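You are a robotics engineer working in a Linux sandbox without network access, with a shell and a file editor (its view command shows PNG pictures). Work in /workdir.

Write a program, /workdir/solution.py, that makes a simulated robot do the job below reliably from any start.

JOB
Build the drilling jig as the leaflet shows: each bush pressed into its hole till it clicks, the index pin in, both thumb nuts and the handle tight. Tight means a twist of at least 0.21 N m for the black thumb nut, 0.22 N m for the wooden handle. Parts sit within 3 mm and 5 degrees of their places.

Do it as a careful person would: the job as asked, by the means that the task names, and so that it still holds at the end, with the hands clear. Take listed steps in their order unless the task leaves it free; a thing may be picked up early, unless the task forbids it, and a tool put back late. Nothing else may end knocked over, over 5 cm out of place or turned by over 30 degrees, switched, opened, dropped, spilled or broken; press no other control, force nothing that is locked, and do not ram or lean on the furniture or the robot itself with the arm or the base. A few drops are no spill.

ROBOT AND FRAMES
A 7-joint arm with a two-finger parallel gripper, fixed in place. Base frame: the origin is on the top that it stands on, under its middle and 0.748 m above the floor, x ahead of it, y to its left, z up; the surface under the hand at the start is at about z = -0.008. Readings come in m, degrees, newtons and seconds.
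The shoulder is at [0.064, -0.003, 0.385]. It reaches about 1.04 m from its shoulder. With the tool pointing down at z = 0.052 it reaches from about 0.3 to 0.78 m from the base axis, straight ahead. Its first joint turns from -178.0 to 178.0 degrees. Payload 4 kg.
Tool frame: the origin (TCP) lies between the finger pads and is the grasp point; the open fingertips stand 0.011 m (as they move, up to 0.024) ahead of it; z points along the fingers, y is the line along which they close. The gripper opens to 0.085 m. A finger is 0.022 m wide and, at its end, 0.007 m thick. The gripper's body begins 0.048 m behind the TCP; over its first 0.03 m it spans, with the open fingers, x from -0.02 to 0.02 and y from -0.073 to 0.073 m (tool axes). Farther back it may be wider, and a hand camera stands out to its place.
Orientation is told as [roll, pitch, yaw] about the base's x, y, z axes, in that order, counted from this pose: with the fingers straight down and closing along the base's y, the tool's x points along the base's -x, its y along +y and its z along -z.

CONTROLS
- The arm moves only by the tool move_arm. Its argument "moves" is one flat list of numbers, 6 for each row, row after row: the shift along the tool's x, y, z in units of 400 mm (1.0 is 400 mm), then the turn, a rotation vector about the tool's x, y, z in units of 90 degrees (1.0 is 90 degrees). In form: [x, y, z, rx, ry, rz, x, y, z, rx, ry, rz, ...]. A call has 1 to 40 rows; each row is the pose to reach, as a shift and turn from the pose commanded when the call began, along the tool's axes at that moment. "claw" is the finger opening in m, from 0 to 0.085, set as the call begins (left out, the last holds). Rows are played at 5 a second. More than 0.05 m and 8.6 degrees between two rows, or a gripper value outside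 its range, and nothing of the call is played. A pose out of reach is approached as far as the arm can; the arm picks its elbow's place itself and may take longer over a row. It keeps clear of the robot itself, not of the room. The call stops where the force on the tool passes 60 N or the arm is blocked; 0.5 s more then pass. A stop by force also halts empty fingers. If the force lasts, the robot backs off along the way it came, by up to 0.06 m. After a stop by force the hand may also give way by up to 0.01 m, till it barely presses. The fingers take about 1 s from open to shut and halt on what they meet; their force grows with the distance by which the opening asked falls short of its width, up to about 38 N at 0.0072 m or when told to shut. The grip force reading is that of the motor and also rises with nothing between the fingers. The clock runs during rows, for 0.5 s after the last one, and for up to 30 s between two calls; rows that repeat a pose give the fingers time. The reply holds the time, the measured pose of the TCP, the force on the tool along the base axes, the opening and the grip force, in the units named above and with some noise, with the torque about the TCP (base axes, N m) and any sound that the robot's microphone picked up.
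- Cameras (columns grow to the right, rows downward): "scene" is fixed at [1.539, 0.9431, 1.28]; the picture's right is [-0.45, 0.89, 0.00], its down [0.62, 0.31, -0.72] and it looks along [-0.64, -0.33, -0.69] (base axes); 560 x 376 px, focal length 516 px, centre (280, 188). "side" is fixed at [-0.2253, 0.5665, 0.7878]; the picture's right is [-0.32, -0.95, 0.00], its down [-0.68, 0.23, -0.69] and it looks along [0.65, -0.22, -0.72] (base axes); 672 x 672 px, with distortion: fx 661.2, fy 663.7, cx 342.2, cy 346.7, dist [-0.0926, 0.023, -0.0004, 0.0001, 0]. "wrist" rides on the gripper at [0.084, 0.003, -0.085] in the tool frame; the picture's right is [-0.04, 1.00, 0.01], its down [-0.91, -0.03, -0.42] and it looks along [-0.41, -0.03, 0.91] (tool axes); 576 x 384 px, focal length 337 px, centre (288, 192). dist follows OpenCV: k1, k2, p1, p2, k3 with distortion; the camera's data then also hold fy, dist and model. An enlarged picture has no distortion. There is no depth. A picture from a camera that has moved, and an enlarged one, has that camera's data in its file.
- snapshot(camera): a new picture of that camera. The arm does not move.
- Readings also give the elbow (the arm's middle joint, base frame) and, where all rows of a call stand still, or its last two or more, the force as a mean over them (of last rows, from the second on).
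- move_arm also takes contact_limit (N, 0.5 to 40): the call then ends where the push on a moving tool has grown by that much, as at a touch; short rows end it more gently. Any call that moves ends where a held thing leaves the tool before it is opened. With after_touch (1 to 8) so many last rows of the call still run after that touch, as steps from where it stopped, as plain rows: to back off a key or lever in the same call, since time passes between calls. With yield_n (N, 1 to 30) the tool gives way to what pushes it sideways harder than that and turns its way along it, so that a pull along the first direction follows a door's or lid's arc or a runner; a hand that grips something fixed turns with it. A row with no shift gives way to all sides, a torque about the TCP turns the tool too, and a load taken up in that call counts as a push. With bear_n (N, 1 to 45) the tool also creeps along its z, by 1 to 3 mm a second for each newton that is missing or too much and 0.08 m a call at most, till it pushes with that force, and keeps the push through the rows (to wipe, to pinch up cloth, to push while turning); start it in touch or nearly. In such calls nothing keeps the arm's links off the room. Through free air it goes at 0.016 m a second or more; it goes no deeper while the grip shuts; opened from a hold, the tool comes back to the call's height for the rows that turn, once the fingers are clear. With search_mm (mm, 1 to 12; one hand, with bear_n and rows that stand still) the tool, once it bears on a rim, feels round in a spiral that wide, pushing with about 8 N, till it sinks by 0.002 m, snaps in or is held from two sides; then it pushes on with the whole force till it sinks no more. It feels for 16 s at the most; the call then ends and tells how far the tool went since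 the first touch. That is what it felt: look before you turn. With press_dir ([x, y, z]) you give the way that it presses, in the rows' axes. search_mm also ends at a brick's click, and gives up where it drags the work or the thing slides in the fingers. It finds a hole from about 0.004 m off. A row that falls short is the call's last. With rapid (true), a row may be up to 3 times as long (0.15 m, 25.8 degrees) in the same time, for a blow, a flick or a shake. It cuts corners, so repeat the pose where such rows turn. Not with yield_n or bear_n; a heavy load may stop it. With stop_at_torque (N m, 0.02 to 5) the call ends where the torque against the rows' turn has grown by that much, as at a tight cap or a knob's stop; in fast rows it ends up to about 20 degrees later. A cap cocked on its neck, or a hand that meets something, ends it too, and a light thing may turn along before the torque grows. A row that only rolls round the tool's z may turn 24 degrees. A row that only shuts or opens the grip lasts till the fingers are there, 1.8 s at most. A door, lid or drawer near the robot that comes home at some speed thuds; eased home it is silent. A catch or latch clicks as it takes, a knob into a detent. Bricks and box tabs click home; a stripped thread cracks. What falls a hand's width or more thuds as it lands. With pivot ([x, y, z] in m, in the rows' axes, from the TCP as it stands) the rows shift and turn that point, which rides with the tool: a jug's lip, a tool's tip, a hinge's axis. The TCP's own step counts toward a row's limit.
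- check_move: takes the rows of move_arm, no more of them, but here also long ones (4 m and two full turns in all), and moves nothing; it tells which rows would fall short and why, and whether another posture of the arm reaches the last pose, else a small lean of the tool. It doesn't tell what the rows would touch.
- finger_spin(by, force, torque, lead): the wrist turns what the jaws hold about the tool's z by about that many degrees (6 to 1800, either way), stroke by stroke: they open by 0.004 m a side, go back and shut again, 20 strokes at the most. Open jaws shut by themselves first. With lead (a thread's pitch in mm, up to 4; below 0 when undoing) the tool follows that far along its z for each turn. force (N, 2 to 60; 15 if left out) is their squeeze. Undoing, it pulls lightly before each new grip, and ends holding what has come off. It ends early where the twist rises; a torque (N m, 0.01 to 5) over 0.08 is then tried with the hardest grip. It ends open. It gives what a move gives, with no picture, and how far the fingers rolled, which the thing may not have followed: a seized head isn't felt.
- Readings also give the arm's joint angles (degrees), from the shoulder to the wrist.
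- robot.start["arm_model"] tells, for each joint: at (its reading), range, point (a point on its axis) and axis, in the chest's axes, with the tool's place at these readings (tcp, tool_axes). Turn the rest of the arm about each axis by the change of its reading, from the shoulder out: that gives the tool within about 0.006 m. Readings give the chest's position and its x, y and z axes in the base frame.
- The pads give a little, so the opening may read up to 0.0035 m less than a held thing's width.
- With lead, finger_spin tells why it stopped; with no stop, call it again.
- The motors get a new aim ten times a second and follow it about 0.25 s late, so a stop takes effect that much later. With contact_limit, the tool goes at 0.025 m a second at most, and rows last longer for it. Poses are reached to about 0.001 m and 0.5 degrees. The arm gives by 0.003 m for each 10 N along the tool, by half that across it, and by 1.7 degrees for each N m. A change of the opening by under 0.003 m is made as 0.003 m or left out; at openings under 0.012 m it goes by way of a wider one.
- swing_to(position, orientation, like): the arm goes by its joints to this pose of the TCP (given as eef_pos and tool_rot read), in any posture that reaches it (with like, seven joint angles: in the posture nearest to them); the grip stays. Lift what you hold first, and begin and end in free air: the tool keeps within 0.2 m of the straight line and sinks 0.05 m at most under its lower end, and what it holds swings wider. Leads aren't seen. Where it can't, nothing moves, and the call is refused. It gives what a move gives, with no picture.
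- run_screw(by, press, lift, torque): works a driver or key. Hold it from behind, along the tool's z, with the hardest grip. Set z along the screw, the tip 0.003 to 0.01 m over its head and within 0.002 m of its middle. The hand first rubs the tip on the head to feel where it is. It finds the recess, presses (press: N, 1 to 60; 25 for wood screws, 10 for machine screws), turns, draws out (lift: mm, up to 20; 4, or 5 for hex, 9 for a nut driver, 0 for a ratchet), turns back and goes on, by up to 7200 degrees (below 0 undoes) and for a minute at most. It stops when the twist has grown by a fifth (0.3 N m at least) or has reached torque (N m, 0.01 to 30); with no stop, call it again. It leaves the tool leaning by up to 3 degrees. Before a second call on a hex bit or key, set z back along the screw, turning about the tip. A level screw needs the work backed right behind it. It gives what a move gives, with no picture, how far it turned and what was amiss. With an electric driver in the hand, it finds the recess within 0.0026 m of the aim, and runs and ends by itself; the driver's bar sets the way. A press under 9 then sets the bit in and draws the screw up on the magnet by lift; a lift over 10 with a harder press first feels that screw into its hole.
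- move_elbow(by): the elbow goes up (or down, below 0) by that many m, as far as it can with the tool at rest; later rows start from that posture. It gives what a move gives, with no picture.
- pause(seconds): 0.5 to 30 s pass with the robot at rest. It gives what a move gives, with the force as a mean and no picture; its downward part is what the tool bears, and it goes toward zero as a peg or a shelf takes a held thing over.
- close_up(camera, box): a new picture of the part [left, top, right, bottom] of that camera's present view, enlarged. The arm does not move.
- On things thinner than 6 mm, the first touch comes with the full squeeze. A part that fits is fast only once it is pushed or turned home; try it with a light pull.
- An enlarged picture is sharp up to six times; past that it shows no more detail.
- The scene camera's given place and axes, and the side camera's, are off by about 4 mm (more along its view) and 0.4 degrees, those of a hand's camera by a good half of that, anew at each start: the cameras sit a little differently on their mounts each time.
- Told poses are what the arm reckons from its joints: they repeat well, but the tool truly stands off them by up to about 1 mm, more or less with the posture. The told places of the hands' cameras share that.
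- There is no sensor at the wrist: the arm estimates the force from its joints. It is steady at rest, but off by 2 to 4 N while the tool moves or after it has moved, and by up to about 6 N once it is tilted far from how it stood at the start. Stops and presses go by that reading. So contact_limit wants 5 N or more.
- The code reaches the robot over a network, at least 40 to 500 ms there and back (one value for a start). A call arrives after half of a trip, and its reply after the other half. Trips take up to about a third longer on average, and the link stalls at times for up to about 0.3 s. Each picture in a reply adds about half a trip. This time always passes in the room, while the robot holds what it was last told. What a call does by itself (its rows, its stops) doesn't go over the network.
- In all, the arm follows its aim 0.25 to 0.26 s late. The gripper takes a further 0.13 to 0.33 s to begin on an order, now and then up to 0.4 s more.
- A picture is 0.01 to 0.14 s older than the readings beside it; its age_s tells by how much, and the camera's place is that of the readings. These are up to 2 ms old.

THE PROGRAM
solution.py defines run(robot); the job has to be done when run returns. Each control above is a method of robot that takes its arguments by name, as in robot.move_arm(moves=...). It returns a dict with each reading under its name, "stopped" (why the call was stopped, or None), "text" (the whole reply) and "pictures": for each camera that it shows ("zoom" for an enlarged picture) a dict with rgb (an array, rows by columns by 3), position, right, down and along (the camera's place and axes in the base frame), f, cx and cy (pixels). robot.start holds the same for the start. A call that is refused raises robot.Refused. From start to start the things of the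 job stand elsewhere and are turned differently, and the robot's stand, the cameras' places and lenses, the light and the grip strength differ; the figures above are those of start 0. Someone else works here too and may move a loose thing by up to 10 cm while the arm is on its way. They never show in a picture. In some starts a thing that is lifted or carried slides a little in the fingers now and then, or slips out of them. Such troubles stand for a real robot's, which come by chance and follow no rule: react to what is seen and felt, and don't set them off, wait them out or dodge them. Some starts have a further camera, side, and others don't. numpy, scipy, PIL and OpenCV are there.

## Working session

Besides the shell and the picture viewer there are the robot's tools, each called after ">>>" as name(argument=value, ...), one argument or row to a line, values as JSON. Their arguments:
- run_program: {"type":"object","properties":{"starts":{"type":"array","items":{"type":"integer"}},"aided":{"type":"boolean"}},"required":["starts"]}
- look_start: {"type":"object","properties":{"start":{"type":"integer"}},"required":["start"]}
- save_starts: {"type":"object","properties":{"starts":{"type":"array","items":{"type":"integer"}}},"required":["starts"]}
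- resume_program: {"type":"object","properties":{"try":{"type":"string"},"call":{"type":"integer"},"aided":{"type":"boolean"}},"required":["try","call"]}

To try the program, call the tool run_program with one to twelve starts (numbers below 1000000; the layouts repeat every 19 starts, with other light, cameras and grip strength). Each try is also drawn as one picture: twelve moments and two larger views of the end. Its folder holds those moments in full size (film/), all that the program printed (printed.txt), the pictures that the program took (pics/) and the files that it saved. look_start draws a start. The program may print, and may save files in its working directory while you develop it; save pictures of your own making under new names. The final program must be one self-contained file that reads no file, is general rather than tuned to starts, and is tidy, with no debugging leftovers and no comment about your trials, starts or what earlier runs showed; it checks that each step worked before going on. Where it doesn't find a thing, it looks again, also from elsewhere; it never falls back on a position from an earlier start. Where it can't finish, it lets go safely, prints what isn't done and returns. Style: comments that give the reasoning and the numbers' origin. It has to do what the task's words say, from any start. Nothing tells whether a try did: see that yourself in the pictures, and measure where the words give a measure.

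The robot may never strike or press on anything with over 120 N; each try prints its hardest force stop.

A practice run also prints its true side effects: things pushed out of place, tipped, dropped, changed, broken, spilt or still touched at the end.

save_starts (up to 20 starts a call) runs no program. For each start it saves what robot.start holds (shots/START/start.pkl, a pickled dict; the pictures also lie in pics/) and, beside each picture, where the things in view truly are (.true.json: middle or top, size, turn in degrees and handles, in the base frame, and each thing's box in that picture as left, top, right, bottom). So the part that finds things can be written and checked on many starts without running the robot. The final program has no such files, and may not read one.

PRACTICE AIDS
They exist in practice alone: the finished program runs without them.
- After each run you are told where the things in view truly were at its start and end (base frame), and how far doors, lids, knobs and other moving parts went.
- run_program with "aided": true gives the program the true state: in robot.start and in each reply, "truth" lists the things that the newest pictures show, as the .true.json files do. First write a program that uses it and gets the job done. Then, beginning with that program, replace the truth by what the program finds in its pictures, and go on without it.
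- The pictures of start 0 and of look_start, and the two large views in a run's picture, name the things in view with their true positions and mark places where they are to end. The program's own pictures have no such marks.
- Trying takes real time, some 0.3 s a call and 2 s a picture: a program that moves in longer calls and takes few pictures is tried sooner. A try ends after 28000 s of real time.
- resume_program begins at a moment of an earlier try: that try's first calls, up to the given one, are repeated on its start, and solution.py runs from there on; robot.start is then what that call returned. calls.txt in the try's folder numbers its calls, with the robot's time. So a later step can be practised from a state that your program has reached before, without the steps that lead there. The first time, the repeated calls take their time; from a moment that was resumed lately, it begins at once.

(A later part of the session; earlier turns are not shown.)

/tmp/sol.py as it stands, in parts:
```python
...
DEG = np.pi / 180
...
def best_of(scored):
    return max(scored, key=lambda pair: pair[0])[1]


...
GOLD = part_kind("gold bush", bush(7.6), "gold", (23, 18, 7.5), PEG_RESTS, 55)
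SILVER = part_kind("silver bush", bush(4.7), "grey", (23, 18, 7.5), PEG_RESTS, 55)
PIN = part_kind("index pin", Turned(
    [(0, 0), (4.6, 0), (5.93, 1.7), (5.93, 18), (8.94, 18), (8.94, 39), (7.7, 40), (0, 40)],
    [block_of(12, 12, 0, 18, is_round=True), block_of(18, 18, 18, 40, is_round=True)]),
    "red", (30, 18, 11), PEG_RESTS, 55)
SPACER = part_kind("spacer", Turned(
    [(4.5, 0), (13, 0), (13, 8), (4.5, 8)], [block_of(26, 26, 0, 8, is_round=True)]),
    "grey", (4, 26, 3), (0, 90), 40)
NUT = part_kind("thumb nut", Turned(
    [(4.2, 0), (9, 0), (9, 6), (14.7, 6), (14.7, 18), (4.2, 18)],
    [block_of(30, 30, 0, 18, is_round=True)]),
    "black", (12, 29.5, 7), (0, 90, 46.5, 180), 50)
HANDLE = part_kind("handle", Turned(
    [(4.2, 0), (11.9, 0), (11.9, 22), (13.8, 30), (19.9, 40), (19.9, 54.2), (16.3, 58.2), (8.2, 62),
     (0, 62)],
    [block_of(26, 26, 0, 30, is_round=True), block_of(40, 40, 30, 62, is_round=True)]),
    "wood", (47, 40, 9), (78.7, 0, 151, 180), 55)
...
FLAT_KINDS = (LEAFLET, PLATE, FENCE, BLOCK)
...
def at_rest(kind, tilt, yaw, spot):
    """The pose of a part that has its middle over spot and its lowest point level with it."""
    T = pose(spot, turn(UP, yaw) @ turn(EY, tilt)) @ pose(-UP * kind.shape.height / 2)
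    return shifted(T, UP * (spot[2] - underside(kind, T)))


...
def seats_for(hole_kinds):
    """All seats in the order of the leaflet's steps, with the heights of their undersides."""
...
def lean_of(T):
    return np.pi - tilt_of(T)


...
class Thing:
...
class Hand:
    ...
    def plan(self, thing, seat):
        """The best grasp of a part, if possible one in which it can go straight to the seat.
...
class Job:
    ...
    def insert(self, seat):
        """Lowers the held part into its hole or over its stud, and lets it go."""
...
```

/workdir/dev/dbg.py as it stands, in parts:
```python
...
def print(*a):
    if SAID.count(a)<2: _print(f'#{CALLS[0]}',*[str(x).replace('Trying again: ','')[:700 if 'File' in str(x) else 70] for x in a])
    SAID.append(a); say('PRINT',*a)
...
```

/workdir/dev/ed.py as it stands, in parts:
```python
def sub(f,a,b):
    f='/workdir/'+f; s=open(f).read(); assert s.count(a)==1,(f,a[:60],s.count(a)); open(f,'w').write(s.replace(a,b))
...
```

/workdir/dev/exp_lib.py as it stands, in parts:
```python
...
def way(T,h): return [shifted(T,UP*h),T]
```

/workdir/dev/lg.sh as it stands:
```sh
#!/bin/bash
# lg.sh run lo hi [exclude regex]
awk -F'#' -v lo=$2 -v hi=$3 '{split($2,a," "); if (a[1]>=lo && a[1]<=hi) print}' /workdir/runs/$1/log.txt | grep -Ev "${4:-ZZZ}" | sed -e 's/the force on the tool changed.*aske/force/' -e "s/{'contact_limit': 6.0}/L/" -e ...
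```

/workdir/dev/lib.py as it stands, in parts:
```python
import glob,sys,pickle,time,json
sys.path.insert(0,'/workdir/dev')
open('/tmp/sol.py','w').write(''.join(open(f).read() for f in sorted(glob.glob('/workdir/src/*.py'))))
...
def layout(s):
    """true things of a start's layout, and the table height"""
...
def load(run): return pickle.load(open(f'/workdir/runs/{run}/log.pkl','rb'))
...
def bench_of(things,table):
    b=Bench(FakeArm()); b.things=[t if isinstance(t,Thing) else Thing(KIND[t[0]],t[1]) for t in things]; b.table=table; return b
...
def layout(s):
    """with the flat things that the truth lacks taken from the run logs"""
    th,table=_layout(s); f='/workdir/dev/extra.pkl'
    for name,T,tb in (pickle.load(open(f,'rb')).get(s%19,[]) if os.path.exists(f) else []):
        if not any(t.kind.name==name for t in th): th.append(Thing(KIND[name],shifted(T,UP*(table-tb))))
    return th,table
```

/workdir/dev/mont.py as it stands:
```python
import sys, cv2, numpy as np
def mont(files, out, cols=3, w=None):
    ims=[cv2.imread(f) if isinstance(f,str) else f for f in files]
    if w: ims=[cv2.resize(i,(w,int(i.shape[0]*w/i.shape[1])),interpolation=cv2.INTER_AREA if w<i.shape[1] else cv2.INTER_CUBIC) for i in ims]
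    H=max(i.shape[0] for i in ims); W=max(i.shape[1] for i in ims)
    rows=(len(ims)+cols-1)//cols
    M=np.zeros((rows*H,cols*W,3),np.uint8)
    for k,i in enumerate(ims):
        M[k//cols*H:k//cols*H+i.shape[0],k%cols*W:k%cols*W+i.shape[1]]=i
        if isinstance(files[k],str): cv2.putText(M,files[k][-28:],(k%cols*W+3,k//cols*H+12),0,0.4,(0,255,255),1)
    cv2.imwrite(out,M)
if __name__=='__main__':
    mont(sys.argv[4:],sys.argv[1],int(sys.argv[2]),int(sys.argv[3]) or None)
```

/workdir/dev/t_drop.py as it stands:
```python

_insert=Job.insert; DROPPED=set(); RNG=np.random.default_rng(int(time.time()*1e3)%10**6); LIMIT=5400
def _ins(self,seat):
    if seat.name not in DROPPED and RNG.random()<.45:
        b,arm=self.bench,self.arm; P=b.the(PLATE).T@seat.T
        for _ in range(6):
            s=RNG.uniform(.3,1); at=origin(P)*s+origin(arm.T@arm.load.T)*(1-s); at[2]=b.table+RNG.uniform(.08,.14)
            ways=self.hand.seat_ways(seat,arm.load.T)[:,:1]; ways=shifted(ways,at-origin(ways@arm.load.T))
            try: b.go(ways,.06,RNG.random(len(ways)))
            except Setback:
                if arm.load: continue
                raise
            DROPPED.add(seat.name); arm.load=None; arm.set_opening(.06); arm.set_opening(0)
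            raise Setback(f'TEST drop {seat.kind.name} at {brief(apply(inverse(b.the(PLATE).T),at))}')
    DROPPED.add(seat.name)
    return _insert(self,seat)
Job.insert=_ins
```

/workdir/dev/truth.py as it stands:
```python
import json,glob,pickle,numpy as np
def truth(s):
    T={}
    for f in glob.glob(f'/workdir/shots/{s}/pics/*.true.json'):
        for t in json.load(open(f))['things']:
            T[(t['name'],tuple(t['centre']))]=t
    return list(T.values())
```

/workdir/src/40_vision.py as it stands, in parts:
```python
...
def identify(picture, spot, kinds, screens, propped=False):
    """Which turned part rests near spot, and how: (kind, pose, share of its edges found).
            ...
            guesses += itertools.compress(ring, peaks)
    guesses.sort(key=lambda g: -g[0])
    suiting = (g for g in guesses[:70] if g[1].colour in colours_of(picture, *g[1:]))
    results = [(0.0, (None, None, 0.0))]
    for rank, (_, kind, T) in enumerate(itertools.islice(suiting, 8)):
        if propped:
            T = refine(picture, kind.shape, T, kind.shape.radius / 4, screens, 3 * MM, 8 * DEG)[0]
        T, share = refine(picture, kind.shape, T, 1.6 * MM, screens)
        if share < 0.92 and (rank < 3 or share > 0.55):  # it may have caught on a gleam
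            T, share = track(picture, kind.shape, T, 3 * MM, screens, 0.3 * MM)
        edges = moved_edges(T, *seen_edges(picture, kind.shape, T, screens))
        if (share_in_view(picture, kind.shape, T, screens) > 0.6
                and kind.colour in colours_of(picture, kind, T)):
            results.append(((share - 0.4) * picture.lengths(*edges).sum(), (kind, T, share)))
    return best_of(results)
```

```bash
cd /workdir && python - <<'E'
import sys; sys.path.insert(0,'/workdir/dev')
from ed import *
sub('src/40_vision.py','''        if share < 0.92 and (rank < 3 or share > 0.55):  # it may have caught on a gleam
''','''        in_doubt = max(share, best_of(results)[2]) < 0.92
        if in_doubt and (rank < 3 or share > 0.55):  # it may have caught on a gleam
''')
E
dev/build.sh dev/dbg.py dev/t_job.py dev/t_drop.py && python dev/ev_plan.py 9 8 && cat > /tmp/p.py <<'E'
import sys; sys.path.insert(0,'/workdir/dev')
from lib import *
th,table=layout(8); seats=seats_for([PIN,GOLD,GOLD]+[SILVER]*4+[GOLD])
b=bench_of([t for t in th if t.kind in FLAT_KINDS],table); h=Hand(b)
for k,t in((HANDLE,151),(HANDLE,180),(NUT,46.5),(NUT,90),(NUT,180),(SPACER,90),(GOLD,180),(GOLD,40),(GOLD,130),(SPACER,20)):
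    seat=[s for s in seats if s.kind is k][0]; o=[]
    for yaw in (0,1.5,3):
        g=h.plan(Thing(k,at_rest(k,t*DEG,yaw,np.r_[.55,-.15,table])),seat); o.append(f'c{g.cost:.0f} lean{lean_of(g.way[-1])/DEG:.0f} hold{lean_of(g.hold)/DEG:.0f} w{g.width*1e3:.0f}')
    print(k.name,t,o)
E
python /tmp/p.py
```

```text
9 [6s] go31/0@0.38 go30/0@0.42 go31/5@0.31 si12/45 si12/50 si31/0@0.47 si31/10@0.28 in3/5 fe6/5/o6 sp3/0 sp3/0 th1/5 th1/10 ha30/5@0.70
8 [5s] go11/45 go14/35/o12 go11/45 si12/45 si31/0@0.57 si11/45 si11/45 in3/5 fe3/10 sp6/30 sp3/0 th1/0 th1/5 ha32/25@0.79
handle 151 ['c34 lean30 hold121 w40', 'c34 lean30 hold121 w40', 'c34 lean30 hold121 w40']
handle 180 ['c38 lean45 hold135 w40', 'c38 lean45 hold135 w40', 'c38 lean45 hold135 w40']
thumb nut 46.5 ['c3 lean25 hold21 w30', 'c3 lean25 hold21 w30', 'c3 lean25 hold21 w30']
thumb nut 90 ['c9 lean40 hold50 w30', 'c8 lean45 hold45 w30', 'c9 lean40 hold50 w30']
thumb nut 180 ['c38 lean45 hold135 w30', 'c38 lean45 hold135 w30', 'c38 lean45 hold135 w30']
spacer 90 ['c30 lean0 hold90 w26', 'c9 lean50 hold40 w26', 'c9 lean50 hold40 w26']
gold bush 180 ['c38 lean45 hold135 w18', 'c38 lean45 hold135 w18', 'c38 lean45 hold135 w18']
gold bush 40 ['c5 lean20 hold20 w18', 'c5 lean20 hold20 w18', 'c5 lean20 hold20 w18']
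gold bush 130 ['c32 lean20 hold110 w18', 'c32 lean20 hold110 w18', 'c32 lean20 hold110 w18']
spacer 20 ['c1 lean10 hold10 w26', 'c1 lean10 hold10 w26', 'c1 lean10 hold10 w26']
```

```bash
cd /workdir && df -h . | tail -1; du -sh runs
```

```text
/dev/vda        252G  5.9G   76G   8% /
4.2G	runs
```

>>> run_program(
  starts=[10,9,17,8,3,12,11,5],
  aided=true,
)

```text
start 10: the program ran to its end; ended at 2824 s after 1138 calls; force stops 0; side effects: none; picture: runs/018_start10/film.png
truly, at the start (base frame, m): jig plate middle [0.512, 0.155, 0.027], turned 45.0 degrees; red index pin middle [0.456, -0.152, 0.016], turned -67.0 degrees; beech fence middle [0.427, 0.242, 0.005], turned -125.0 degrees; aluminium spacer middle [0.687, 0.189, 0.0], turned 32.0 degrees; aluminium spacer middle [0.703, 0.285, 0.0], turned -66.0 degrees; gold drill bush middle [0.321, 0.119, 0.005], turned -119.0 degrees; gold drill bush middle [0.556, 0.044, 0.005], turned -72.0 degrees; silver drill bush middle [0.397, -0.19, 0.005], turned -77.0 degrees; silver drill bush middle [0.5, -0.012, 0.005], turned -160.0 degrees; silver drill bush middle [0.529, -0.104, 0.005], turned -33.0 degrees; silver drill bush middle [0.155, -0.007, 0.005], turned 105.0 degrees; gold drill bush middle [0.289, 0.015, 0.005], turned 105.0 degrees; black thumb nut middle [0.662, 0.093, 0.005], turned -83.0 degrees; black thumb nut middle [0.691, 0.336, 0.005], turned 169.0 degrees; wooden handle middle [0.586, 0.348, 0.014], turned 49.0 degrees; drilled block middle [0.362, -0.09, 0.007], turned 51.0 degrees
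truly, at the end (base frame, m): jig plate middle [0.512, 0.155, 0.027], turned 45.0 degrees; red index pin middle [0.457, 0.052, 0.022], turned -79.0 degrees; beech fence middle [0.487, 0.181, 0.029], turned -135.0 degrees; aluminium spacer middle [0.426, 0.12, 0.042], turned 6.0 degrees; aluminium spacer middle [0.548, 0.24, 0.042], turned -139.0 degrees; gold drill bush middle [0.503, 0.097, 0.018], turned 81.0 degrees; gold drill bush middle [0.616, 0.21, 0.018], turned 34.0 degrees; silver drill bush middle [0.593, 0.187, 0.018], turned -177.0 degrees; silver drill bush middle [0.548, 0.142, 0.018], turned -28.0 degrees; silver drill bush middle [0.571, 0.165, 0.018], turned 103.0 degrees; silver drill bush middle [0.526, 0.119, 0.018], turned 94.0 degrees; gold drill bush middle [0.48, 0.074, 0.018], turned 60.0 degrees; black thumb nut middle [0.547, 0.24, 0.055], turned 42.0 degrees; black thumb nut middle [0.427, 0.12, 0.055], turned 142.0 degrees; wooden handle middle [0.487, 0.18, 0.069], turned 74.0 degrees; leaflet middle [0.316, 0.348, 0.129], turned 46.0 degrees
#76 TEST drop gold bush at [-66.2 -82.3  93.8].
#151 TEST drop gold bush at [-92.   14.5  87.9].
#421 TEST drop silver bush at [ 10.8 -58.3  91.1].
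#557 TEST drop fence at [  0.7  65.6 107.1].
#606 TEST drop spacer at [ 39.7 -37.4  92.3].
#724 TEST drop thumb nut at [-45.1 -15.5 103.4].
#965 TEST drop thumb nut at [ 10.8  24.7 131. ].
#1017 the thumb nut is not seen where it was in the fingers.
#1136 The jig is built.
#1136 real 3635 cpu 860 pics 375

start 9: the program ran to its end; ended at 2872 s after 1253 calls; force stops 0; side effects: none; picture: runs/018_start9/film.png
truly, at the start (base frame, m): jig plate middle [0.639, 0.067, 0.024], turned 161.0 degrees; red index pin middle [0.506, -0.087, 0.013], turned 40.0 degrees; beech fence middle [0.505, 0.325, 0.002], turned 45.0 degrees; aluminium spacer middle [0.636, 0.36, -0.003], turned 146.0 degrees; aluminium spacer middle [0.616, 0.312, -0.003], turned 156.0 degrees; gold drill bush middle [0.393, 0.158, 0.002], turned -28.0 degrees; gold drill bush middle [0.368, -0.259, 0.002], turned -35.0 degrees; silver drill bush middle [0.249, -0.113, 0.002], turned -98.0 degrees; silver drill bush middle [0.36, 0.109, 0.002], turned 75.0 degrees; silver drill bush middle [0.474, 0.218, 0.002], turned -64.0 degrees; silver drill bush middle [0.332, 0.042, 0.002], turned -40.0 degrees; gold drill bush middle [0.325, 0.14, 0.002], turned 8.0 degrees; black thumb nut middle [0.76, 0.257, 0.002], turned -57.0 degrees; black thumb nut middle [0.791, 0.214, 0.002], turned -129.0 degrees; wooden handle middle [0.705, 0.324, 0.011], turned 174.0 degrees; drilled block middle [0.389, -0.067, 0.004], turned 36.0 degrees
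truly, at the end (base frame, m): jig plate middle [0.639, 0.067, 0.024], turned 162.0 degrees; red index pin middle [0.757, 0.065, 0.019], turned 56.0 degrees; beech fence middle [0.627, 0.034, 0.026], turned -18.0 degrees; aluminium spacer middle [0.547, 0.061, 0.039], turned 156.0 degrees; aluminium spacer middle [0.709, 0.008, 0.039], turned -147.0 degrees; gold drill bush middle [0.726, 0.075, 0.016], turned -80.0 degrees; gold drill bush middle [0.696, 0.085, 0.016], turned 105.0 degrees; silver drill bush middle [0.635, 0.105, 0.016], turned -167.0 degrees; silver drill bush middle [0.665, 0.095, 0.016], turned 161.0 degrees; silver drill bush middle [0.605, 0.115, 0.016], turned 65.0 degrees; silver drill bush middle [0.574, 0.125, 0.016], turned -147.0 degrees; gold drill bush middle [0.544, 0.135, 0.016], turned -120.0 degrees; black thumb nut middle [0.547, 0.061, 0.052], turned -14.0 degrees; black thumb nut middle [0.709, 0.007, 0.052], turned -172.0 degrees; wooden handle middle [0.628, 0.034, 0.066], turned 51.0 degrees; drilled block middle [0.389, -0.067, 0.004], turned 36.0 degrees
#157 TEST drop gold bush at [-68.7 -45.7  88.7].
#279 TEST drop gold bush at [ 28.1 -97.3 114.3].
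#405 TEST drop gold bush at [ 94.6 -48.6 122.8].
#495 the gold bush in hole 8 does not go in.
#593 TEST drop silver bush at [  27.3 -102.2  115.1].
#673 the silver bush is not where it was.
#772 TEST drop silver bush at [ 42.8 -67.8 107.2].
#1086 TEST drop thumb nut at [ 24.3 -74.  127.7].
#1250 The jig is built.
#1250 real 3120 cpu 533 pics 323

start 17: the program ran to its end; ended at 3764 s after 1367 calls; force stops 0; side effects: none; picture: runs/018_start17/film.png
truly, at the start (base frame, m): jig plate middle [0.511, 0.24, 0.031], turned -14.0 degrees; red index pin middle [0.199, 0.394, 0.02], turned 79.0 degrees; beech fence middle [0.438, 0.369, 0.009], turned 168.0 degrees; aluminium spacer middle [0.805, 0.314, 0.004], turned -86.0 degrees; aluminium spacer middle [0.594, 0.433, 0.004], turned -39.0 degrees; gold drill bush middle [0.399, 0.057, 0.009], turned 21.0 degrees; gold drill bush middle [0.313, 0.168, 0.009], turned 96.0 degrees; silver drill bush middle [0.338, 0.281, 0.009], turned -96.0 degrees; silver drill bush middle [0.234, 0.013, 0.009], turned 79.0 degrees; silver drill bush middle [0.12, 0.4, 0.009], turned -21.0 degrees; silver drill bush middle [0.252, 0.34, 0.009], turned -44.0 degrees; gold drill bush middle [0.323, 0.23, 0.009], turned 168.0 degrees; black thumb nut middle [0.653, 0.02, 0.009], turned 171.0 degrees; black thumb nut middle [0.564, 0.105, 0.009], turned -13.0 degrees; wooden handle middle [0.757, 0.155, 0.018], turned 116.0 degrees; drilled block middle [0.166, 0.21, 0.011], turned -167.0 degrees
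truly, at the end (base frame, m): jig plate middle [0.511, 0.241, 0.031], turned -14.0 degrees; red index pin middle [0.394, 0.235, 0.026], turned 53.0 degrees; beech fence middle [0.52, 0.276, 0.033], turned -14.0 degrees; aluminium spacer middle [0.438, 0.296, 0.046], turned 8.0 degrees; aluminium spacer middle [0.603, 0.254, 0.046], turned -129.0 degrees; gold drill bush middle [0.456, 0.219, 0.022], turned 124.0 degrees; gold drill bush middle [0.611, 0.179, 0.022], turned -82.0 degrees; silver drill bush middle [0.518, 0.203, 0.022], turned -33.0 degrees; silver drill bush middle [0.58, 0.187, 0.022], turned -50.0 degrees; silver drill bush middle [0.549, 0.195, 0.022], turned -57.0 degrees; silver drill bush middle [0.487, 0.211, 0.022], turned -39.0 degrees; gold drill bush middle [0.425, 0.227, 0.022], turned -58.0 degrees; black thumb nut middle [0.437, 0.296, 0.059], turned -118.0 degrees; black thumb nut middle [0.602, 0.254, 0.059], turned -100.0 degrees; wooden handle middle [0.52, 0.275, 0.073], turned -65.0 degrees; leaflet middle [0.358, 0.543, 0.132], turned -2.0 degrees
#178 the gold bush slipped out of the fingers.
#231 TEST drop gold bush at [-41.  -45.7 137.4].
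#332 the gold bush slipped out of the fingers.
#397 TEST drop gold bush at [  68.9 -106.7  118.4].
#519 TEST drop silver bush at [-110.8  -23.5   82.5].
#603 TEST drop silver bush at [ -78.4 -150.8  101.2].
#682 TEST drop silver bush at [ 79.2 -36.   94.4].
#733 the silver bush slipped out of the fingers.
#859 TEST drop fence at [-14.1  45.  122.4].
#875 the fence slipped out of the fingers.
#928 TEST drop spacer at [-51.5  84.1 129.3].
#969 the spacer is not where it was.
#1010 the thumb nut is not where it was.
#1025 TEST drop thumb nut at [-32.9  -5.3 139.4].
#1047 the thumb nut is not where it was.
#1136 TEST drop thumb nut at [ 96.9 -11.6 128.1].
#1257 TEST drop handle at [ 14.  -42.2 133.3].
#1366 The jig is built.
#1366 real 4351 cpu 1105 pics 483

start 8: the program ran to its end; ended at 2729 s after 1103 calls; force stops 0; side effects: none; picture: runs/018_start8/film.png
truly, at the start (base frame, m): jig plate middle [0.595, 0.111, 0.026], turned -58.0 degrees; red index pin middle [0.674, -0.055, 0.015], turned 145.0 degrees; beech fence middle [0.346, 0.034, 0.004], turned 43.0 degrees; aluminium spacer middle [0.918, 0.148, -0.001], turned -101.0 degrees; aluminium spacer middle [0.606, 0.3, -0.001], turned -99.0 degrees; gold drill bush middle [0.511, -0.094, 0.004], turned 111.0 degrees; gold drill bush middle [0.442, 0.05, 0.004], turned -25.0 degrees; silver drill bush middle [0.276, -0.173, 0.004], turned 86.0 degrees; silver drill bush middle [0.637, -0.084, 0.004], turned -139.0 degrees; silver drill bush middle [0.328, -0.199, 0.004], turned 142.0 degrees; silver drill bush middle [0.555, -0.024, 0.004], turned 57.0 degrees; gold drill bush middle [0.462, -0.168, 0.004], turned -158.0 degrees; black thumb nut middle [0.707, 0.245,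 0.004], turned -47.0 degrees; black thumb nut middle [0.745, 0.305, 0.004], turned 22.0 degrees; wooden handle middle [0.767, 0.407, 0.012], turned -124.0 degrees; drilled block middle [0.41, -0.079, 0.006], turned 64.0 degrees
truly, at the end (base frame, m): jig plate middle [0.595, 0.111, 0.026], turned -58.0 degrees; red index pin middle [0.505, 0.187, 0.021], turned 164.0 degrees; beech fence middle [0.625, 0.13, 0.028], turned -58.0 degrees; aluminium spacer middle [0.578, 0.202, 0.041], turned -178.0 degrees; aluminium spacer middle [0.67, 0.058, 0.041], turned 31.0 degrees; gold drill bush middle [0.539, 0.133, 0.017], turned -45.0 degrees; gold drill bush middle [0.522, 0.16, 0.017], turned 82.0 degrees; silver drill bush middle [0.556, 0.106, 0.017], turned -72.0 degrees; silver drill bush middle [0.591, 0.052, 0.017], turned -89.0 degrees; silver drill bush middle [0.608, 0.025, 0.017], turned 161.0 degrees; silver drill bush middle [0.574, 0.079, 0.017], turned -73.0 degrees; gold drill bush middle [0.625, -0.002, 0.017], turned -68.0 degrees; black thumb nut middle [0.67, 0.058, 0.054], turned 36.0 degrees; black thumb nut middle [0.579, 0.202, 0.054], turned 11.0 degrees; wooden handle middle [0.624, 0.13, 0.068], turned -68.0 degrees; leaflet middle [0.414, 0.325, 0.127], turned 36.0 degrees
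#74 TEST drop gold bush at [-57.6 -77.7 123.6].
#265 the silver bush slipped out of the fingers.
#385 TEST drop silver bush at [ 56.1 -85.7 115.9].
#455 TEST drop silver bush at [ 79.4 -49.9 105.6].
#664 TEST drop spacer at [-100.5   51.8  115.9].
#738 TEST drop spacer at [11.7 55.3 84.4].
#806 TEST drop thumb nut at [-78.9  60.2  95.1].
#884 TEST drop thumb nut at [15.1 66.1 80. ].
#998 TEST drop handle at [ 76.7 -37.7  94. ].
#1098 The jig is built.
#1098 real 3061 cpu 575 pics 301

start 3: the program ran to its end; ended at 3762 s after 1335 calls; force stops 0; side effects: none; picture: runs/018_start3/film.png
truly, at the start (base frame, m): jig plate middle [0.364, -0.152, 0.022], turned -173.0 degrees; red index pin middle [0.509, -0.295, 0.011], turned 144.0 degrees; beech fence middle [0.337, -0.262, 0.0], turned 3.0 degrees; aluminium spacer middle [0.074, -0.354, -0.005], turned -6.0 degrees; aluminium spacer middle [0.117, -0.198, -0.005], turned 141.0 degrees; gold drill bush middle [0.778, -0.041, 0.0], turned -51.0 degrees; gold drill bush middle [0.755, -0.096, 0.0], turned 80.0 degrees; silver drill bush middle [0.527, -0.027, 0.0], turned 165.0 degrees; silver drill bush middle [0.401, -0.03, 0.0], turned 154.0 degrees; silver drill bush middle [0.397, 0.037, 0.0], turned -128.0 degrees; silver drill bush middle [0.671, 0.041, 0.0], turned 120.0 degrees; gold drill bush middle [0.583, -0.216, 0.0], turned -8.0 degrees; black thumb nut middle [0.112, -0.439, 0.0], turned 84.0 degrees; black thumb nut middle [0.151, -0.104, 0.0], turned 41.0 degrees; wooden handle middle [0.029, -0.272, 0.008], turned -92.0 degrees; leaflet middle [0.393, -0.436, 0.123], turned -176.0 degrees
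truly, at the end (base frame, m): jig plate middle [0.364, -0.152, 0.022], turned -173.0 degrees; red index pin middle [0.471, -0.103, 0.017], turned 154.0 degrees; beech fence middle [0.368, -0.187, 0.023], turned 7.0 degrees; aluminium spacer middle [0.453, -0.177, 0.036], turned 3.0 degrees; aluminium spacer middle [0.284, -0.197, 0.036], turned 127.0 degrees; gold drill bush middle [0.407, -0.112, 0.013], turned -79.0 degrees; gold drill bush middle [0.439, -0.108, 0.013], turned 39.0 degrees; silver drill bush middle [0.312, -0.124, 0.013], turned 23.0 degrees; silver drill bush middle [0.28, -0.128, 0.013], turned -52.0 degrees; silver drill bush middle [0.344, -0.12, 0.013], turned 21.0 degrees; silver drill bush middle [0.376, -0.116, 0.013], turned 113.0 degrees; gold drill bush middle [0.249, -0.132, 0.013], turned -23.0 degrees; black thumb nut middle [0.453, -0.176, 0.049], turned 140.0 degrees; black thumb nut middle [0.284, -0.198, 0.049], turned 139.0 degrees; wooden handle middle [0.368, -0.187, 0.063], turned -180.0 degrees; leaflet middle [0.393, -0.436, 0.123], turned -176.0 degrees
#74 TEST drop gold bush at [-155.3   32.6  119. ].
#155 TEST drop gold bush at [-126.7  -37.4  138.6].
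#328 TEST drop silver bush at [-29.4 -84.7  93. ].
#497 TEST drop silver bush at [ 70.9 -43.4  94.4].
#603 TEST drop fence at [24.5 78.4 85.9].
#686 TEST drop spacer at [ 95.7  33.6 125.8].
#690 the spacer is not where it was.
#791 TEST drop thumb nut at [-21.   11.3 131.7].
#838 the thumb nut is not where it was.
#880 the thumb nut is not where it was.
#1246 TEST drop handle at [-65.2 -21.9 125.8].
#1334 The jig is built.
#1334 real 4721 cpu 1463 pics 565

start 12: the program ran to its end; ended at 2397 s after 892 calls; force stops 0; side effects: none; picture: runs/018_start12/film.png
truly, at the start (base frame, m): jig plate middle [0.714, 0.16, 0.03], turned -39.0 degrees; red index pin middle [0.621, 0.062, 0.019], turned 41.0 degrees; beech fence middle [0.429, 0.264, 0.008], turned 55.0 degrees; aluminium spacer middle [0.544, 0.37, 0.003], turned -62.0 degrees; aluminium spacer middle [0.91, 0.334, 0.003], turned 3.0 degrees; gold drill bush middle [0.294, -0.049, 0.008], turned 33.0 degrees; gold drill bush middle [0.5, -0.132, 0.008], turned -69.0 degrees; silver drill bush middle [0.27, 0.05, 0.008], turned -2.0 degrees; silver drill bush middle [0.316, 0.079, 0.008], turned -156.0 degrees; silver drill bush middle [0.528, 0.064, 0.008], turned 142.0 degrees; silver drill bush middle [0.56, -0.108, 0.008], turned -23.0 degrees; gold drill bush middle [0.42, 0.146, 0.008], turned -112.0 degrees; black thumb nut middle [0.52, 0.172, 0.008], turned 69.0 degrees; black thumb nut middle [0.703, 0.383, 0.008], turned -132.0 degrees; wooden handle middle [0.823, 0.358, 0.017], turned 14.0 degrees; leaflet middle [0.364, 0.41, 0.132], turned 50.0 degrees
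truly, at the end (base frame, m): jig plate middle [0.688, 0.136, 0.03], turned -60.0 degrees; red index pin middle [0.603, 0.215, 0.025], turned 84.0 degrees; beech fence middle [0.718, 0.153, 0.032], turned -60.0 degrees; aluminium spacer middle [0.762, 0.08, 0.045], turned 107.0 degrees; aluminium spacer middle [0.676, 0.226, 0.045], turned -107.0 degrees; gold drill bush middle [0.634, 0.16, 0.022], turned 71.0 degrees; gold drill bush middle [0.714, 0.021, 0.022], turned -130.0 degrees; silver drill bush middle [0.65, 0.132, 0.022], turned 160.0 degrees; silver drill bush middle [0.666, 0.104, 0.022], turned -105.0 degrees; silver drill bush middle [0.698, 0.049, 0.022], turned 4.0 degrees; silver drill bush middle [0.682, 0.077, 0.022], turned -137.0 degrees; gold drill bush middle [0.618, 0.187, 0.022], turned -90.0 degrees; black thumb nut middle [0.761, 0.08, 0.058], turned 29.0 degrees; black thumb nut middle [0.676, 0.227, 0.058], turned -150.0 degrees; wooden handle middle [0.719, 0.153, 0.072], turned -99.0 degrees; drilled block middle [0.456, -0.033, 0.01], turned 50.0 degrees
#160 the gold bush is not where it was.
#317 TEST drop silver bush at [ -64.1 -143.7   90.2].
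#440 TEST drop silver bush at [ 37.3 -68.1 129.5].
#543 TEST drop index pin at [-89.7 -57.4 137.8].
#642 TEST drop spacer at [-185.2   47.6  119. ].
#890 The jig is built.
#890 real 2494 cpu 361 pics 219

start 11: the program ran to its end; ended at 1399 s after 763 calls; force stops 0; side effects: none; picture: runs/018_start11/film.png
truly, at the start (base frame, m): jig plate middle [0.138, -0.556, 0.03], turned 126.0 degrees; red index pin middle [-0.131, -0.365, 0.019], turned 149.0 degrees; beech fence middle [0.268, -0.339, 0.008], turned -38.0 degrees; aluminium spacer middle [0.222, -0.404, 0.003], turned -27.0 degrees; aluminium spacer middle [0.358, -0.652, 0.003], turned 59.0 degrees; gold drill bush middle [-0.081, -0.555, 0.008], turned -119.0 degrees; gold drill bush middle [0.058, -0.255, 0.008], turned -56.0 degrees; silver drill bush middle [0.096, -0.186, 0.008], turned -161.0 degrees; silver drill bush middle [-0.024, -0.163, 0.008], turned 11.0 degrees; silver drill bush middle [0.138, -0.312, 0.008], turned 166.0 degrees; silver drill bush middle [-0.134, -0.263, 0.008], turned 178.0 degrees; gold drill bush middle [0.044, -0.155, 0.008], turned -20.0 degrees; black thumb nut middle [0.455, -0.523, 0.008], turned -72.0 degrees; black thumb nut middle [0.533, -0.604, 0.008], turned -124.0 degrees; wooden handle middle [0.28, -0.437, 0.017], turned -42.0 degrees; leaflet middle [0.329, -0.183, 0.132], turned -40.0 degrees
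truly, at the end (base frame, m): 
#88 TEST drop gold bush at [-35.8  -6.3 106.7].
#302 TEST drop silver bush at [ 98.8 -84.1 104.7].
#400 the silver bush slipped out of the fingers.
#431 TEST drop silver bush at [171.9 -21.5 123.1].
#569 TEST drop silver bush at [ 82.7 -33.4  93.8].
#703 TEST drop fence at [ 45.  -82.3 101.8].
#727 the fence slipped out of the fingers.
#734 the hand cannot get at the fence.
#737 the hand cannot get at the fence.
#755 Giving up: the hand cannot get at the fence.
#756 Not done: the fence on the studs, the spacer on the left stud, the spa
#756 real 1611 cpu 350 pics 208

start 5: the program ran to its end; ended at 3451 s after 1268 calls; force stops 0; side effects: none; picture: runs/018_start5/film.png
truly, at the start (base frame, m): jig plate middle [0.545, -0.028, 0.025], turned 152.0 degrees; red index pin middle [0.414, -0.19, 0.014], turned -143.0 degrees; beech fence middle [0.424, 0.159, 0.003], turned -138.0 degrees; aluminium spacer middle [0.631, 0.137, -0.002], turned -24.0 degrees; aluminium spacer middle [0.738, 0.029, -0.002], turned -92.0 degrees; gold drill bush middle [0.154, -0.035, 0.003], turned -171.0 degrees; gold drill bush middle [0.41, -0.122, 0.003], turned -124.0 degrees; silver drill bush middle [0.192, -0.175, 0.003], turned -64.0 degrees; silver drill bush middle [0.353, -0.194, 0.003], turned 53.0 degrees; silver drill bush middle [0.296, 0.049, 0.003], turned 144.0 degrees; silver drill bush middle [0.243, -0.007, 0.003], turned 68.0 degrees; gold drill bush middle [0.325, -0.236, 0.003], turned 90.0 degrees; black thumb nut middle [0.74, 0.234, 0.003], turned 101.0 degrees; black thumb nut middle [0.551, 0.323, 0.003], turned 105.0 degrees; wooden handle middle [0.679, 0.207, 0.011], turned -153.0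 degrees; leaflet middle [0.307, 0.321, 0.126], turned 40.0 degrees
truly, at the end (base frame, m): jig plate middle [0.545, -0.029, 0.025], turned 152.0 degrees; red index pin middle [0.661, -0.051, 0.02], turned -124.0 degrees; beech fence middle [0.528, -0.06, 0.027], turned -28.0 degrees; aluminium spacer middle [0.604, -0.099, 0.04], turned -7.0 degrees; aluminium spacer middle [0.454, -0.02, 0.04], turned -51.0 degrees; gold drill bush middle [0.463, 0.054, 0.016], turned -87.0 degrees; gold drill bush middle [0.632, -0.035, 0.016], turned 138.0 degrees; silver drill bush middle [0.491, 0.039, 0.016], turned -32.0 degrees; silver drill bush middle [0.519, 0.024, 0.016], turned 137.0 degrees; silver drill bush middle [0.547, 0.01, 0.016], turned 120.0 degrees; silver drill bush middle [0.576, -0.005, 0.016], turned 51.0 degrees; gold drill bush middle [0.604, -0.02, 0.016], turned 76.0 degrees; black thumb nut middle [0.604, -0.1, 0.053], turned 72.0 degrees; black thumb nut middle [0.454, -0.02, 0.053], turned 85.0 degrees; wooden handle middle [0.529, -0.06, 0.067], turned 111.0 degrees; drilled block middle [0.307, -0.111, 0.005], turned 42.0 degrees
#75 the gold bush slipped out of the fingers.
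#222 TEST drop gold bush at [ 99.8 -66.6 133. ].
#310 TEST drop silver bush at [  2.5 -25.9  82.2].
#380 TEST drop silver bush at [ 40.1 -27.1 119.1].
#410 the silver bush slipped out of the fingers.
#539 the silver bush is not where it was.
#578 the silver bush is not seen where it was in the fingers.
#679 TEST drop fence at [ 18.2  21.6 106.4].
#696 the fingers did not get hold of the fence.
#712 the fingers did not get hold of the fence.
#779 TEST drop spacer at [-79.5  21.   96.1].
#806 the fingers did not get hold of the spacer.
#891 TEST drop thumb nut at [-35.2 -36.1 107.2].
#1000 TEST drop thumb nut at [ 85.7  31.9 109.5].
#1024 the thumb nut is not where it was.
#1132 the thumb nut on the right stud does not get tight.
#1200 TEST drop handle at [-39.4 -68.7 114.5].
#1262 The jig is built.
#1262 real 3912 cpu 858 pics 371
```

```bash
cd /workdir && cat > /tmp/t.py <<'E'
import sys; sys.path.insert(0,'/workdir/dev')
from lib import *
for r in sorted(os.listdir('runs')):
    if r.startswith('018'):
        P=load(r)['pics']; d=P[-1]; print(r,[(t['name'].split()[-1],t['tilt']) for t in d['truth'] if t['tilt']])
E
python /tmp/t.py; dev/lg.sh 018_start11 700 740 "ROUTE|Asse|identify" | cut -c1-170 | head -40; echo; dev/lg.sh 018_start5 1075 1160 "ROUTE|Asse|Flat" | cut -c1-230 | tail -42
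```

```text
018_start10 [('fence', 180), ('spacer', 180)]
018_start11 []
018_start12 [('spacer', 180)]
018_start17 []
018_start3 [('fence', 180), ('spacer', 180), ('nut', 180)]
018_start5 [('fence', 180), ('spacer', 180)]
018_start8 []
018_start9 []
 1308.7 #703 PRINT Trying again: TEST drop fence at [ 45. -82.3 101.8].
 1308.7 #703 assemble(the fence on the studs)
 1308.7 #703 view([ 179.9 -472.5 -2. ], 0.56, (10, 0, 20))
 1313.1 #706 track pic184 Flat d [ 1.14 -1.14 -0.22] 0.09 share 1.00
 1313.1 #706 find_flat(pic184, fence, Flat, -0.001956, -, aslant=False) = ([ 235.5 -424.1 -1.7] t0.0 y118.7, 0.8302, 0.9695) [0.7s]
 1313.1 #706 track pic184 Flat d [ 0.76 -0.86 0.06] 0.1 share 1.00
 1313.1 #706 take(<fence [ 235.5 -424.1 -1.7] t0.0 y118.7>, the fence on the studs)
 1313.1 #706 inspect(<fence [ 235.5 -424.1 -1.7] t0.0 y118.7>)
 1313.1 #706 view([ 235.5 -424.1 7.3], 0.3, (15, 25, 5, 35), of=<fence [ 235.5 -424.1 -1.7] t0.0 y118.7>)
 1321.2 #709 track pic185 Flat d [-1.13 0.78 -0.52] -0.03 share 0.75
 1321.2 #710 track pic186 Flat d [-1.01 1.29 0.05] -0.14 share 0.99
 1321.2 #710 track pic186 Flat d [-0.25 0.2 0.63] -0.05 share 0.66
 1321.2 #712 track pic? Turn d [-0.29 -0.06 -0.01] 0.22 share 0.16
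 1321.2 #712 track pic? Turn d [0.03 0.03 0. ] -0.01 share 0.19
 1321.2 #712 track pic? Turn d [-0.11 -0.06 0. ] -0.16 share 0.13
 1321.2 #712 = <fence [ 234.2 -423.1 -1.6] t0.0 y118.6> [6.0s]
 1321.2 #712 plan(<fence [ 234.2 -423.1 -1.6] t0.0 y118.6>, the fence on the studs) = grasp 3.2 lean 5 o84 w36 hold [ 0.8 0. 25.8] t175.0 y-0.0 [0.3s]
 1336.0 #717 track pic189 Flat d [-1.03 -3.23 0.09] 1.56 share 0.69
 1343.0 #722 . move_arm L [ 242.9 -418.8 24.6] F [1.3, 0.5, 0.6] Tz 0.27 w 0.0853 
 1346.8 #724 = True [6.7s]
 1346.8 #724 insert(the fence on the studs)
 1346.8 #725 track_in_hand pic190 ndar d [ 0.45 0.16 -6.2 ] [0.02 2.31 0.1 ] share 0.89
 1350.5 #727 . swing_to {} [ 184.7 -511.7 118.2] F [1.2, -0.6, -0.1] Tz 0.08 w 0.0185 the held thing left the tool; the commanded pose is now the measured o {'heard': 'th
 1350.5 #727 PRINT Trying again: the fence slipped out of the fingers.
 1350.5 #727 assemble(the fence on the studs)
 1350.5 #727 view([ 184.7 -511.7 -2. ], 0.56, (10, 0, 20))
 1357.5 #731 track pic191 Flat d [ 0.54 0.26 -0.23] -0.07 share 1.00
 1357.5 #731 find_flat(pic191, fence, Flat, -0.001956, -, aslant=False) = ([ 198.3 -490.1 -2.8] t0.0 y-54.0, 0.8547, 1) [0.8s]
 1357.5 #731 take(<fence [ 198.3 -490.1 -2.8] t0.0 y-54.0>, the fence on the studs)
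 1357.5 #731 inspect(<fence [ 198.3 -490.1 -2.8] t0.0 y-54.0>)
 1357.5 #731 view([ 198.3 -490.1 6.2], 0.3, (15, 25, 5, 35), of=<fence [ 198.3 -490.1 -2.8] t0.0 y-54.0>)
 1362.9 #733 track pic192 Flat d [ 0.28 -0.01 0.22] 0.04 share 0.98
 1362.9 #734 track pic193 Flat d [-0. 0.1 0.02] -0.0 share 0.99
 1362.9 #734 = <fence [ 198.5 -490. -2.6] t0.0 y-54.0> [1.6s]
 1362.9 #734 plan(<fence [ 198.5 -490. -2.6] t0.0 y-54.0>, the fence on the studs) = grasp inf lean 60 o85 w36 hold [-14.7 -0. 20.4] t120.0 y-0.0 [0.8s]
 1362.9 #734 make_room(<fence [ 198.5 -490. -2.6] t0.0 y-54.0>)
 1362.9 #734 PRINT Trying again: the hand cannot get at the fence.
 1362.9 #734 assemble(the fence on the studs)
 1362.9 #734 take(<fence [ 198.5 -490. -2.6] t0.0 y-54.0>, the fence on the studs)
 1362.9 #734 inspect(<fence [ 198.5 -490. -2.6] t0.0 y-54.0>)

 2745.5 #1106 feel(the thumb nut on the right stud)
 2761.2 #1114 . move_arm L [453.2 -20. 93.3] F [-0.3, -0.5, -0.1] Tz -0.26 w 0.0 stopped in row 14: the force on the tool changed by as much as was ask 
 2761.2 #1114 = 0.007564 [0.6s]
 2761.2 #1114 tighten(the thumb nut on the right stud, 0.007564)
 2768.5 #1119 . move_arm L [454.1 -20. 95.5] F [-1.1, -0.2, 0.2] Tz -0.1 w 0.0421 stopped in row 7: force 
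 2771.7 #1120 . finger_spin {'by': 720, 'force': 15, 'torque': 0.4, 'lead': 1.25} [454. -20. 95.5] F [-1.1, -0.1, 0.0] Tz -0.1 w 0.0 the jaws are shut, and hold nothing {'fingers rolled': 0.
 2773.2 #1121 . move_arm L [453.4 -20. 93.2] F [-1.2, 0.7, 0.6] Tz -0.09 w 0.0 stopped in row 3: force 
 2795.8 #1122 . finger_spin {'by': 720, 'force': 15, 'torque': 0.4, 'lead': 1.25} [453.1 -20.1 93.5] F [-1.1, -0.2, 0.3] Tz -0.04 w 0.0 the grip shut on nothing {'fingers rolled': 190.0, 'st
 2797.1 #1123 . move_arm L [453.4 -20.1 93.2] F [-0.6, -1.2, 0.4] Tz -0.07 w 0.0 stopped in row 2: force 
 2799.4 #1124 . finger_spin {'by': 720, 'force': 15, 'torque': 0.4, 'lead': 1.25} [453.3 -20.1 93.2] F [-0.7, -1.0, 0.2] Tz -0.06 w 0.0 the jaws are shut, and hold nothing {'fingers rolled':
 2800.7 #1125 . move_arm L [453.4 -20.1 93.2] F [-0.7, -0.3, 0.0] Tz -0.09 w 0.0 stopped in row 2: force 
 2803.0 #1126 . finger_spin {'by': 720, 'force': 15, 'torque': 0.4, 'lead': 1.25} [453.3 -20.1 93.2] F [-0.8, -0.3, 0.0] Tz -0.08 w 0.0 the jaws are shut, and hold nothing {'fingers rolled':
 2804.3 #1127 . move_arm L [453.4 -20.1 93.1] F [-1.2, -1.4, 0.5] Tz -0.12 w 0.0 stopped in row 2: force 
 2806.6 #1128 . finger_spin {'by': 720, 'force': 15, 'torque': 0.4, 'lead': 1.25} [453.3 -20.1 93.2] F [-1.2, -1.3, 0.3] Tz -0.12 w 0.0 the jaws are shut, and hold nothing {'fingers rolled':
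 2807.9 #1129 . move_arm L [453.3 -20.1 93.1] F [-1.5, 0.0, -0.8] Tz -0.14 w 0.0 stopped in row 2: force 
 2810.2 #1130 . finger_spin {'by': 720, 'force': 15, 'torque': 0.4, 'lead': 1.25} [452.4 -20.1 93.3] F [-1.5, 0.3, -0.7] Tz -0.15 w 0.0 the jaws are shut, and hold nothing {'fingers rolled':
 2811.5 #1131 . move_arm L [452.5 -20.1 93.3] F [-1.1, 0.1, -1.1] Tz -0.16 w 0.0 stopped in row 2: force 
 2813.8 #1132 . finger_spin {'by': 720, 'force': 15, 'torque': 0.4, 'lead': 1.25} [452.3 -20.1 93.3] F [-1.6, 0.3, -1.4] Tz -0.16 w 0.0 the jaws are shut, and hold nothing {'fingers rolled':
 2813.8 #1132 !! tighten the thumb nut on the right stud does not get tight
 2813.8 #1132 PRINT Trying again: the thumb nut on the right stud does not get tight.
 2813.8 #1132 assemble(the thumb nut on the right stud)
 2813.8 #1132 feel(the thumb nut on the right stud)
 2822.0 #1137 . move_arm L [453.8 -19.6 93.3] F [-1.9, -0.1, 0.3] Tz -0.16 w 0.0 stopped in row 14: the force on the tool changed by as much as was ask 
 2822.0 #1137 = 0.007545 [0.6s]
 2822.0 #1137 tighten(the thumb nut on the right stud, 0.007545)
 2829.7 #1142 . move_arm L [453.7 -20. 79.1] F [-0.6, -0.7, -0.7] Tz -0.15 w 0.0417 
 2881.3 #1143 . finger_spin {'by': 720, 'force': 15, 'torque': 0.4, 'lead': 1.25} [454.2 -20.1 78.2] F [-1.3, 1.4, -0.4] Tz -0.16 w 0.0429 {'fingers rolled': 720.0, 'strokes': 5}
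 2882.3 #1144 . move_arm L [453.2 -20.1 76.8] F [-0.6, 1.7, -0.4] Tz -0.15 w 0.0429 
 2943.9 #1145 . finger_spin {'by': 720, 'force': 15, 'torque': 0.4, 'lead': 1.25} [454.5 -20.3 75. ] F [-1.0, 0.0, 0.5] Tz -0.22 w 0.0417 {'fingers rolled': 720.0, 'strokes': 5}
 2945.0 #1146 . move_arm L [453.5 -20.3 74.8] F [0.0, -1.4, -0.1] Tz -0.24 w 0.0417 
 3014.7 #1147 . finger_spin {'by': 720, 'force': 15, 'torque': 0.4, 'lead': 1.25} [453.7 -20.2 73. ] F [-0.2, -0.7, -1.3] Tz -0.05 w 0.0417 the twist at the wrist rose to the torque asked fo
 3014.7 #1147 feel(the thumb nut on the right stud)
 3029.1 #1154 . move_arm L [454.4 -19.6 85.7] F [-1.3, -0.2, 1.3] Tz -0.02 w 0.0 stopped in row 20: the force on the tool changed by as much as was ask 
 3029.1 #1154 = -6.793e-05 [0.7s]
 3029.1 #1154 assemble(the handle on the middle stud)
 3029.1 #1154 bring_within_reach()
 3029.1 #1154 take(<handle [652.2 194. 5.2] t78.7 y26.8>, the handle on the middle stud)
 3029.1 #1154 inspect(<handle [652.2 194. 5.2] t78.7 y26.8>)
 3029.1 #1154 view([679.4 207.7 11.3], 0.22, (30, 20, 40, 10, -15, 50, -30), of=<handle [652.2 194. 5.2] t78.7 y26.8>)
 3036.3 #1158 identify(pic349, [679.4 207.7 -6.5], all, -) = (handle, [649.3 197.4 5.3] t78.7 y31.6, 0.9453) [1.6s]
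 3036.3 #1159 = <handle [649.3 197.4 5.3] t78.7 y31.6> [2.2s]
 3036.3 #1159 plan(<handle [649.3 197.4 5.3] t78.7 y31.6>, the handle on the middle stud) = grasp 30.4 lean 5 o64 w40 hold [46.7 0. 19.5] t96.3 y-180.0 [0.2s]
```

```bash
cd /workdir && ls && wc -l src/* && cat dev/build.sh && ls runs 2>/dev/null | tail -20
```

```text
dev
pics
runs
shots
solution.py
src
start0
view
  159 src/10_geometry.py
  200 src/20_collision.py
  243 src/30_shapes.py
  101 src/35_grips.py
  432 src/40_vision.py
  127 src/50_arm.py
  299 src/60_bench.py
  205 src/70_handling.py
  241 src/80_job.py
 2007 total
#!/bin/bash
cd /workdir; cat src/*.py "$@" > solution.py
016_start9
017_start0
017_start10
017_start13
017_start15
017_start16
017_start17
017_start18
017_start21
017_start4
017_start8
017_start9
018_start10
018_start11
018_start12
018_start17
018_start3
018_start5
018_start8
018_start9
```

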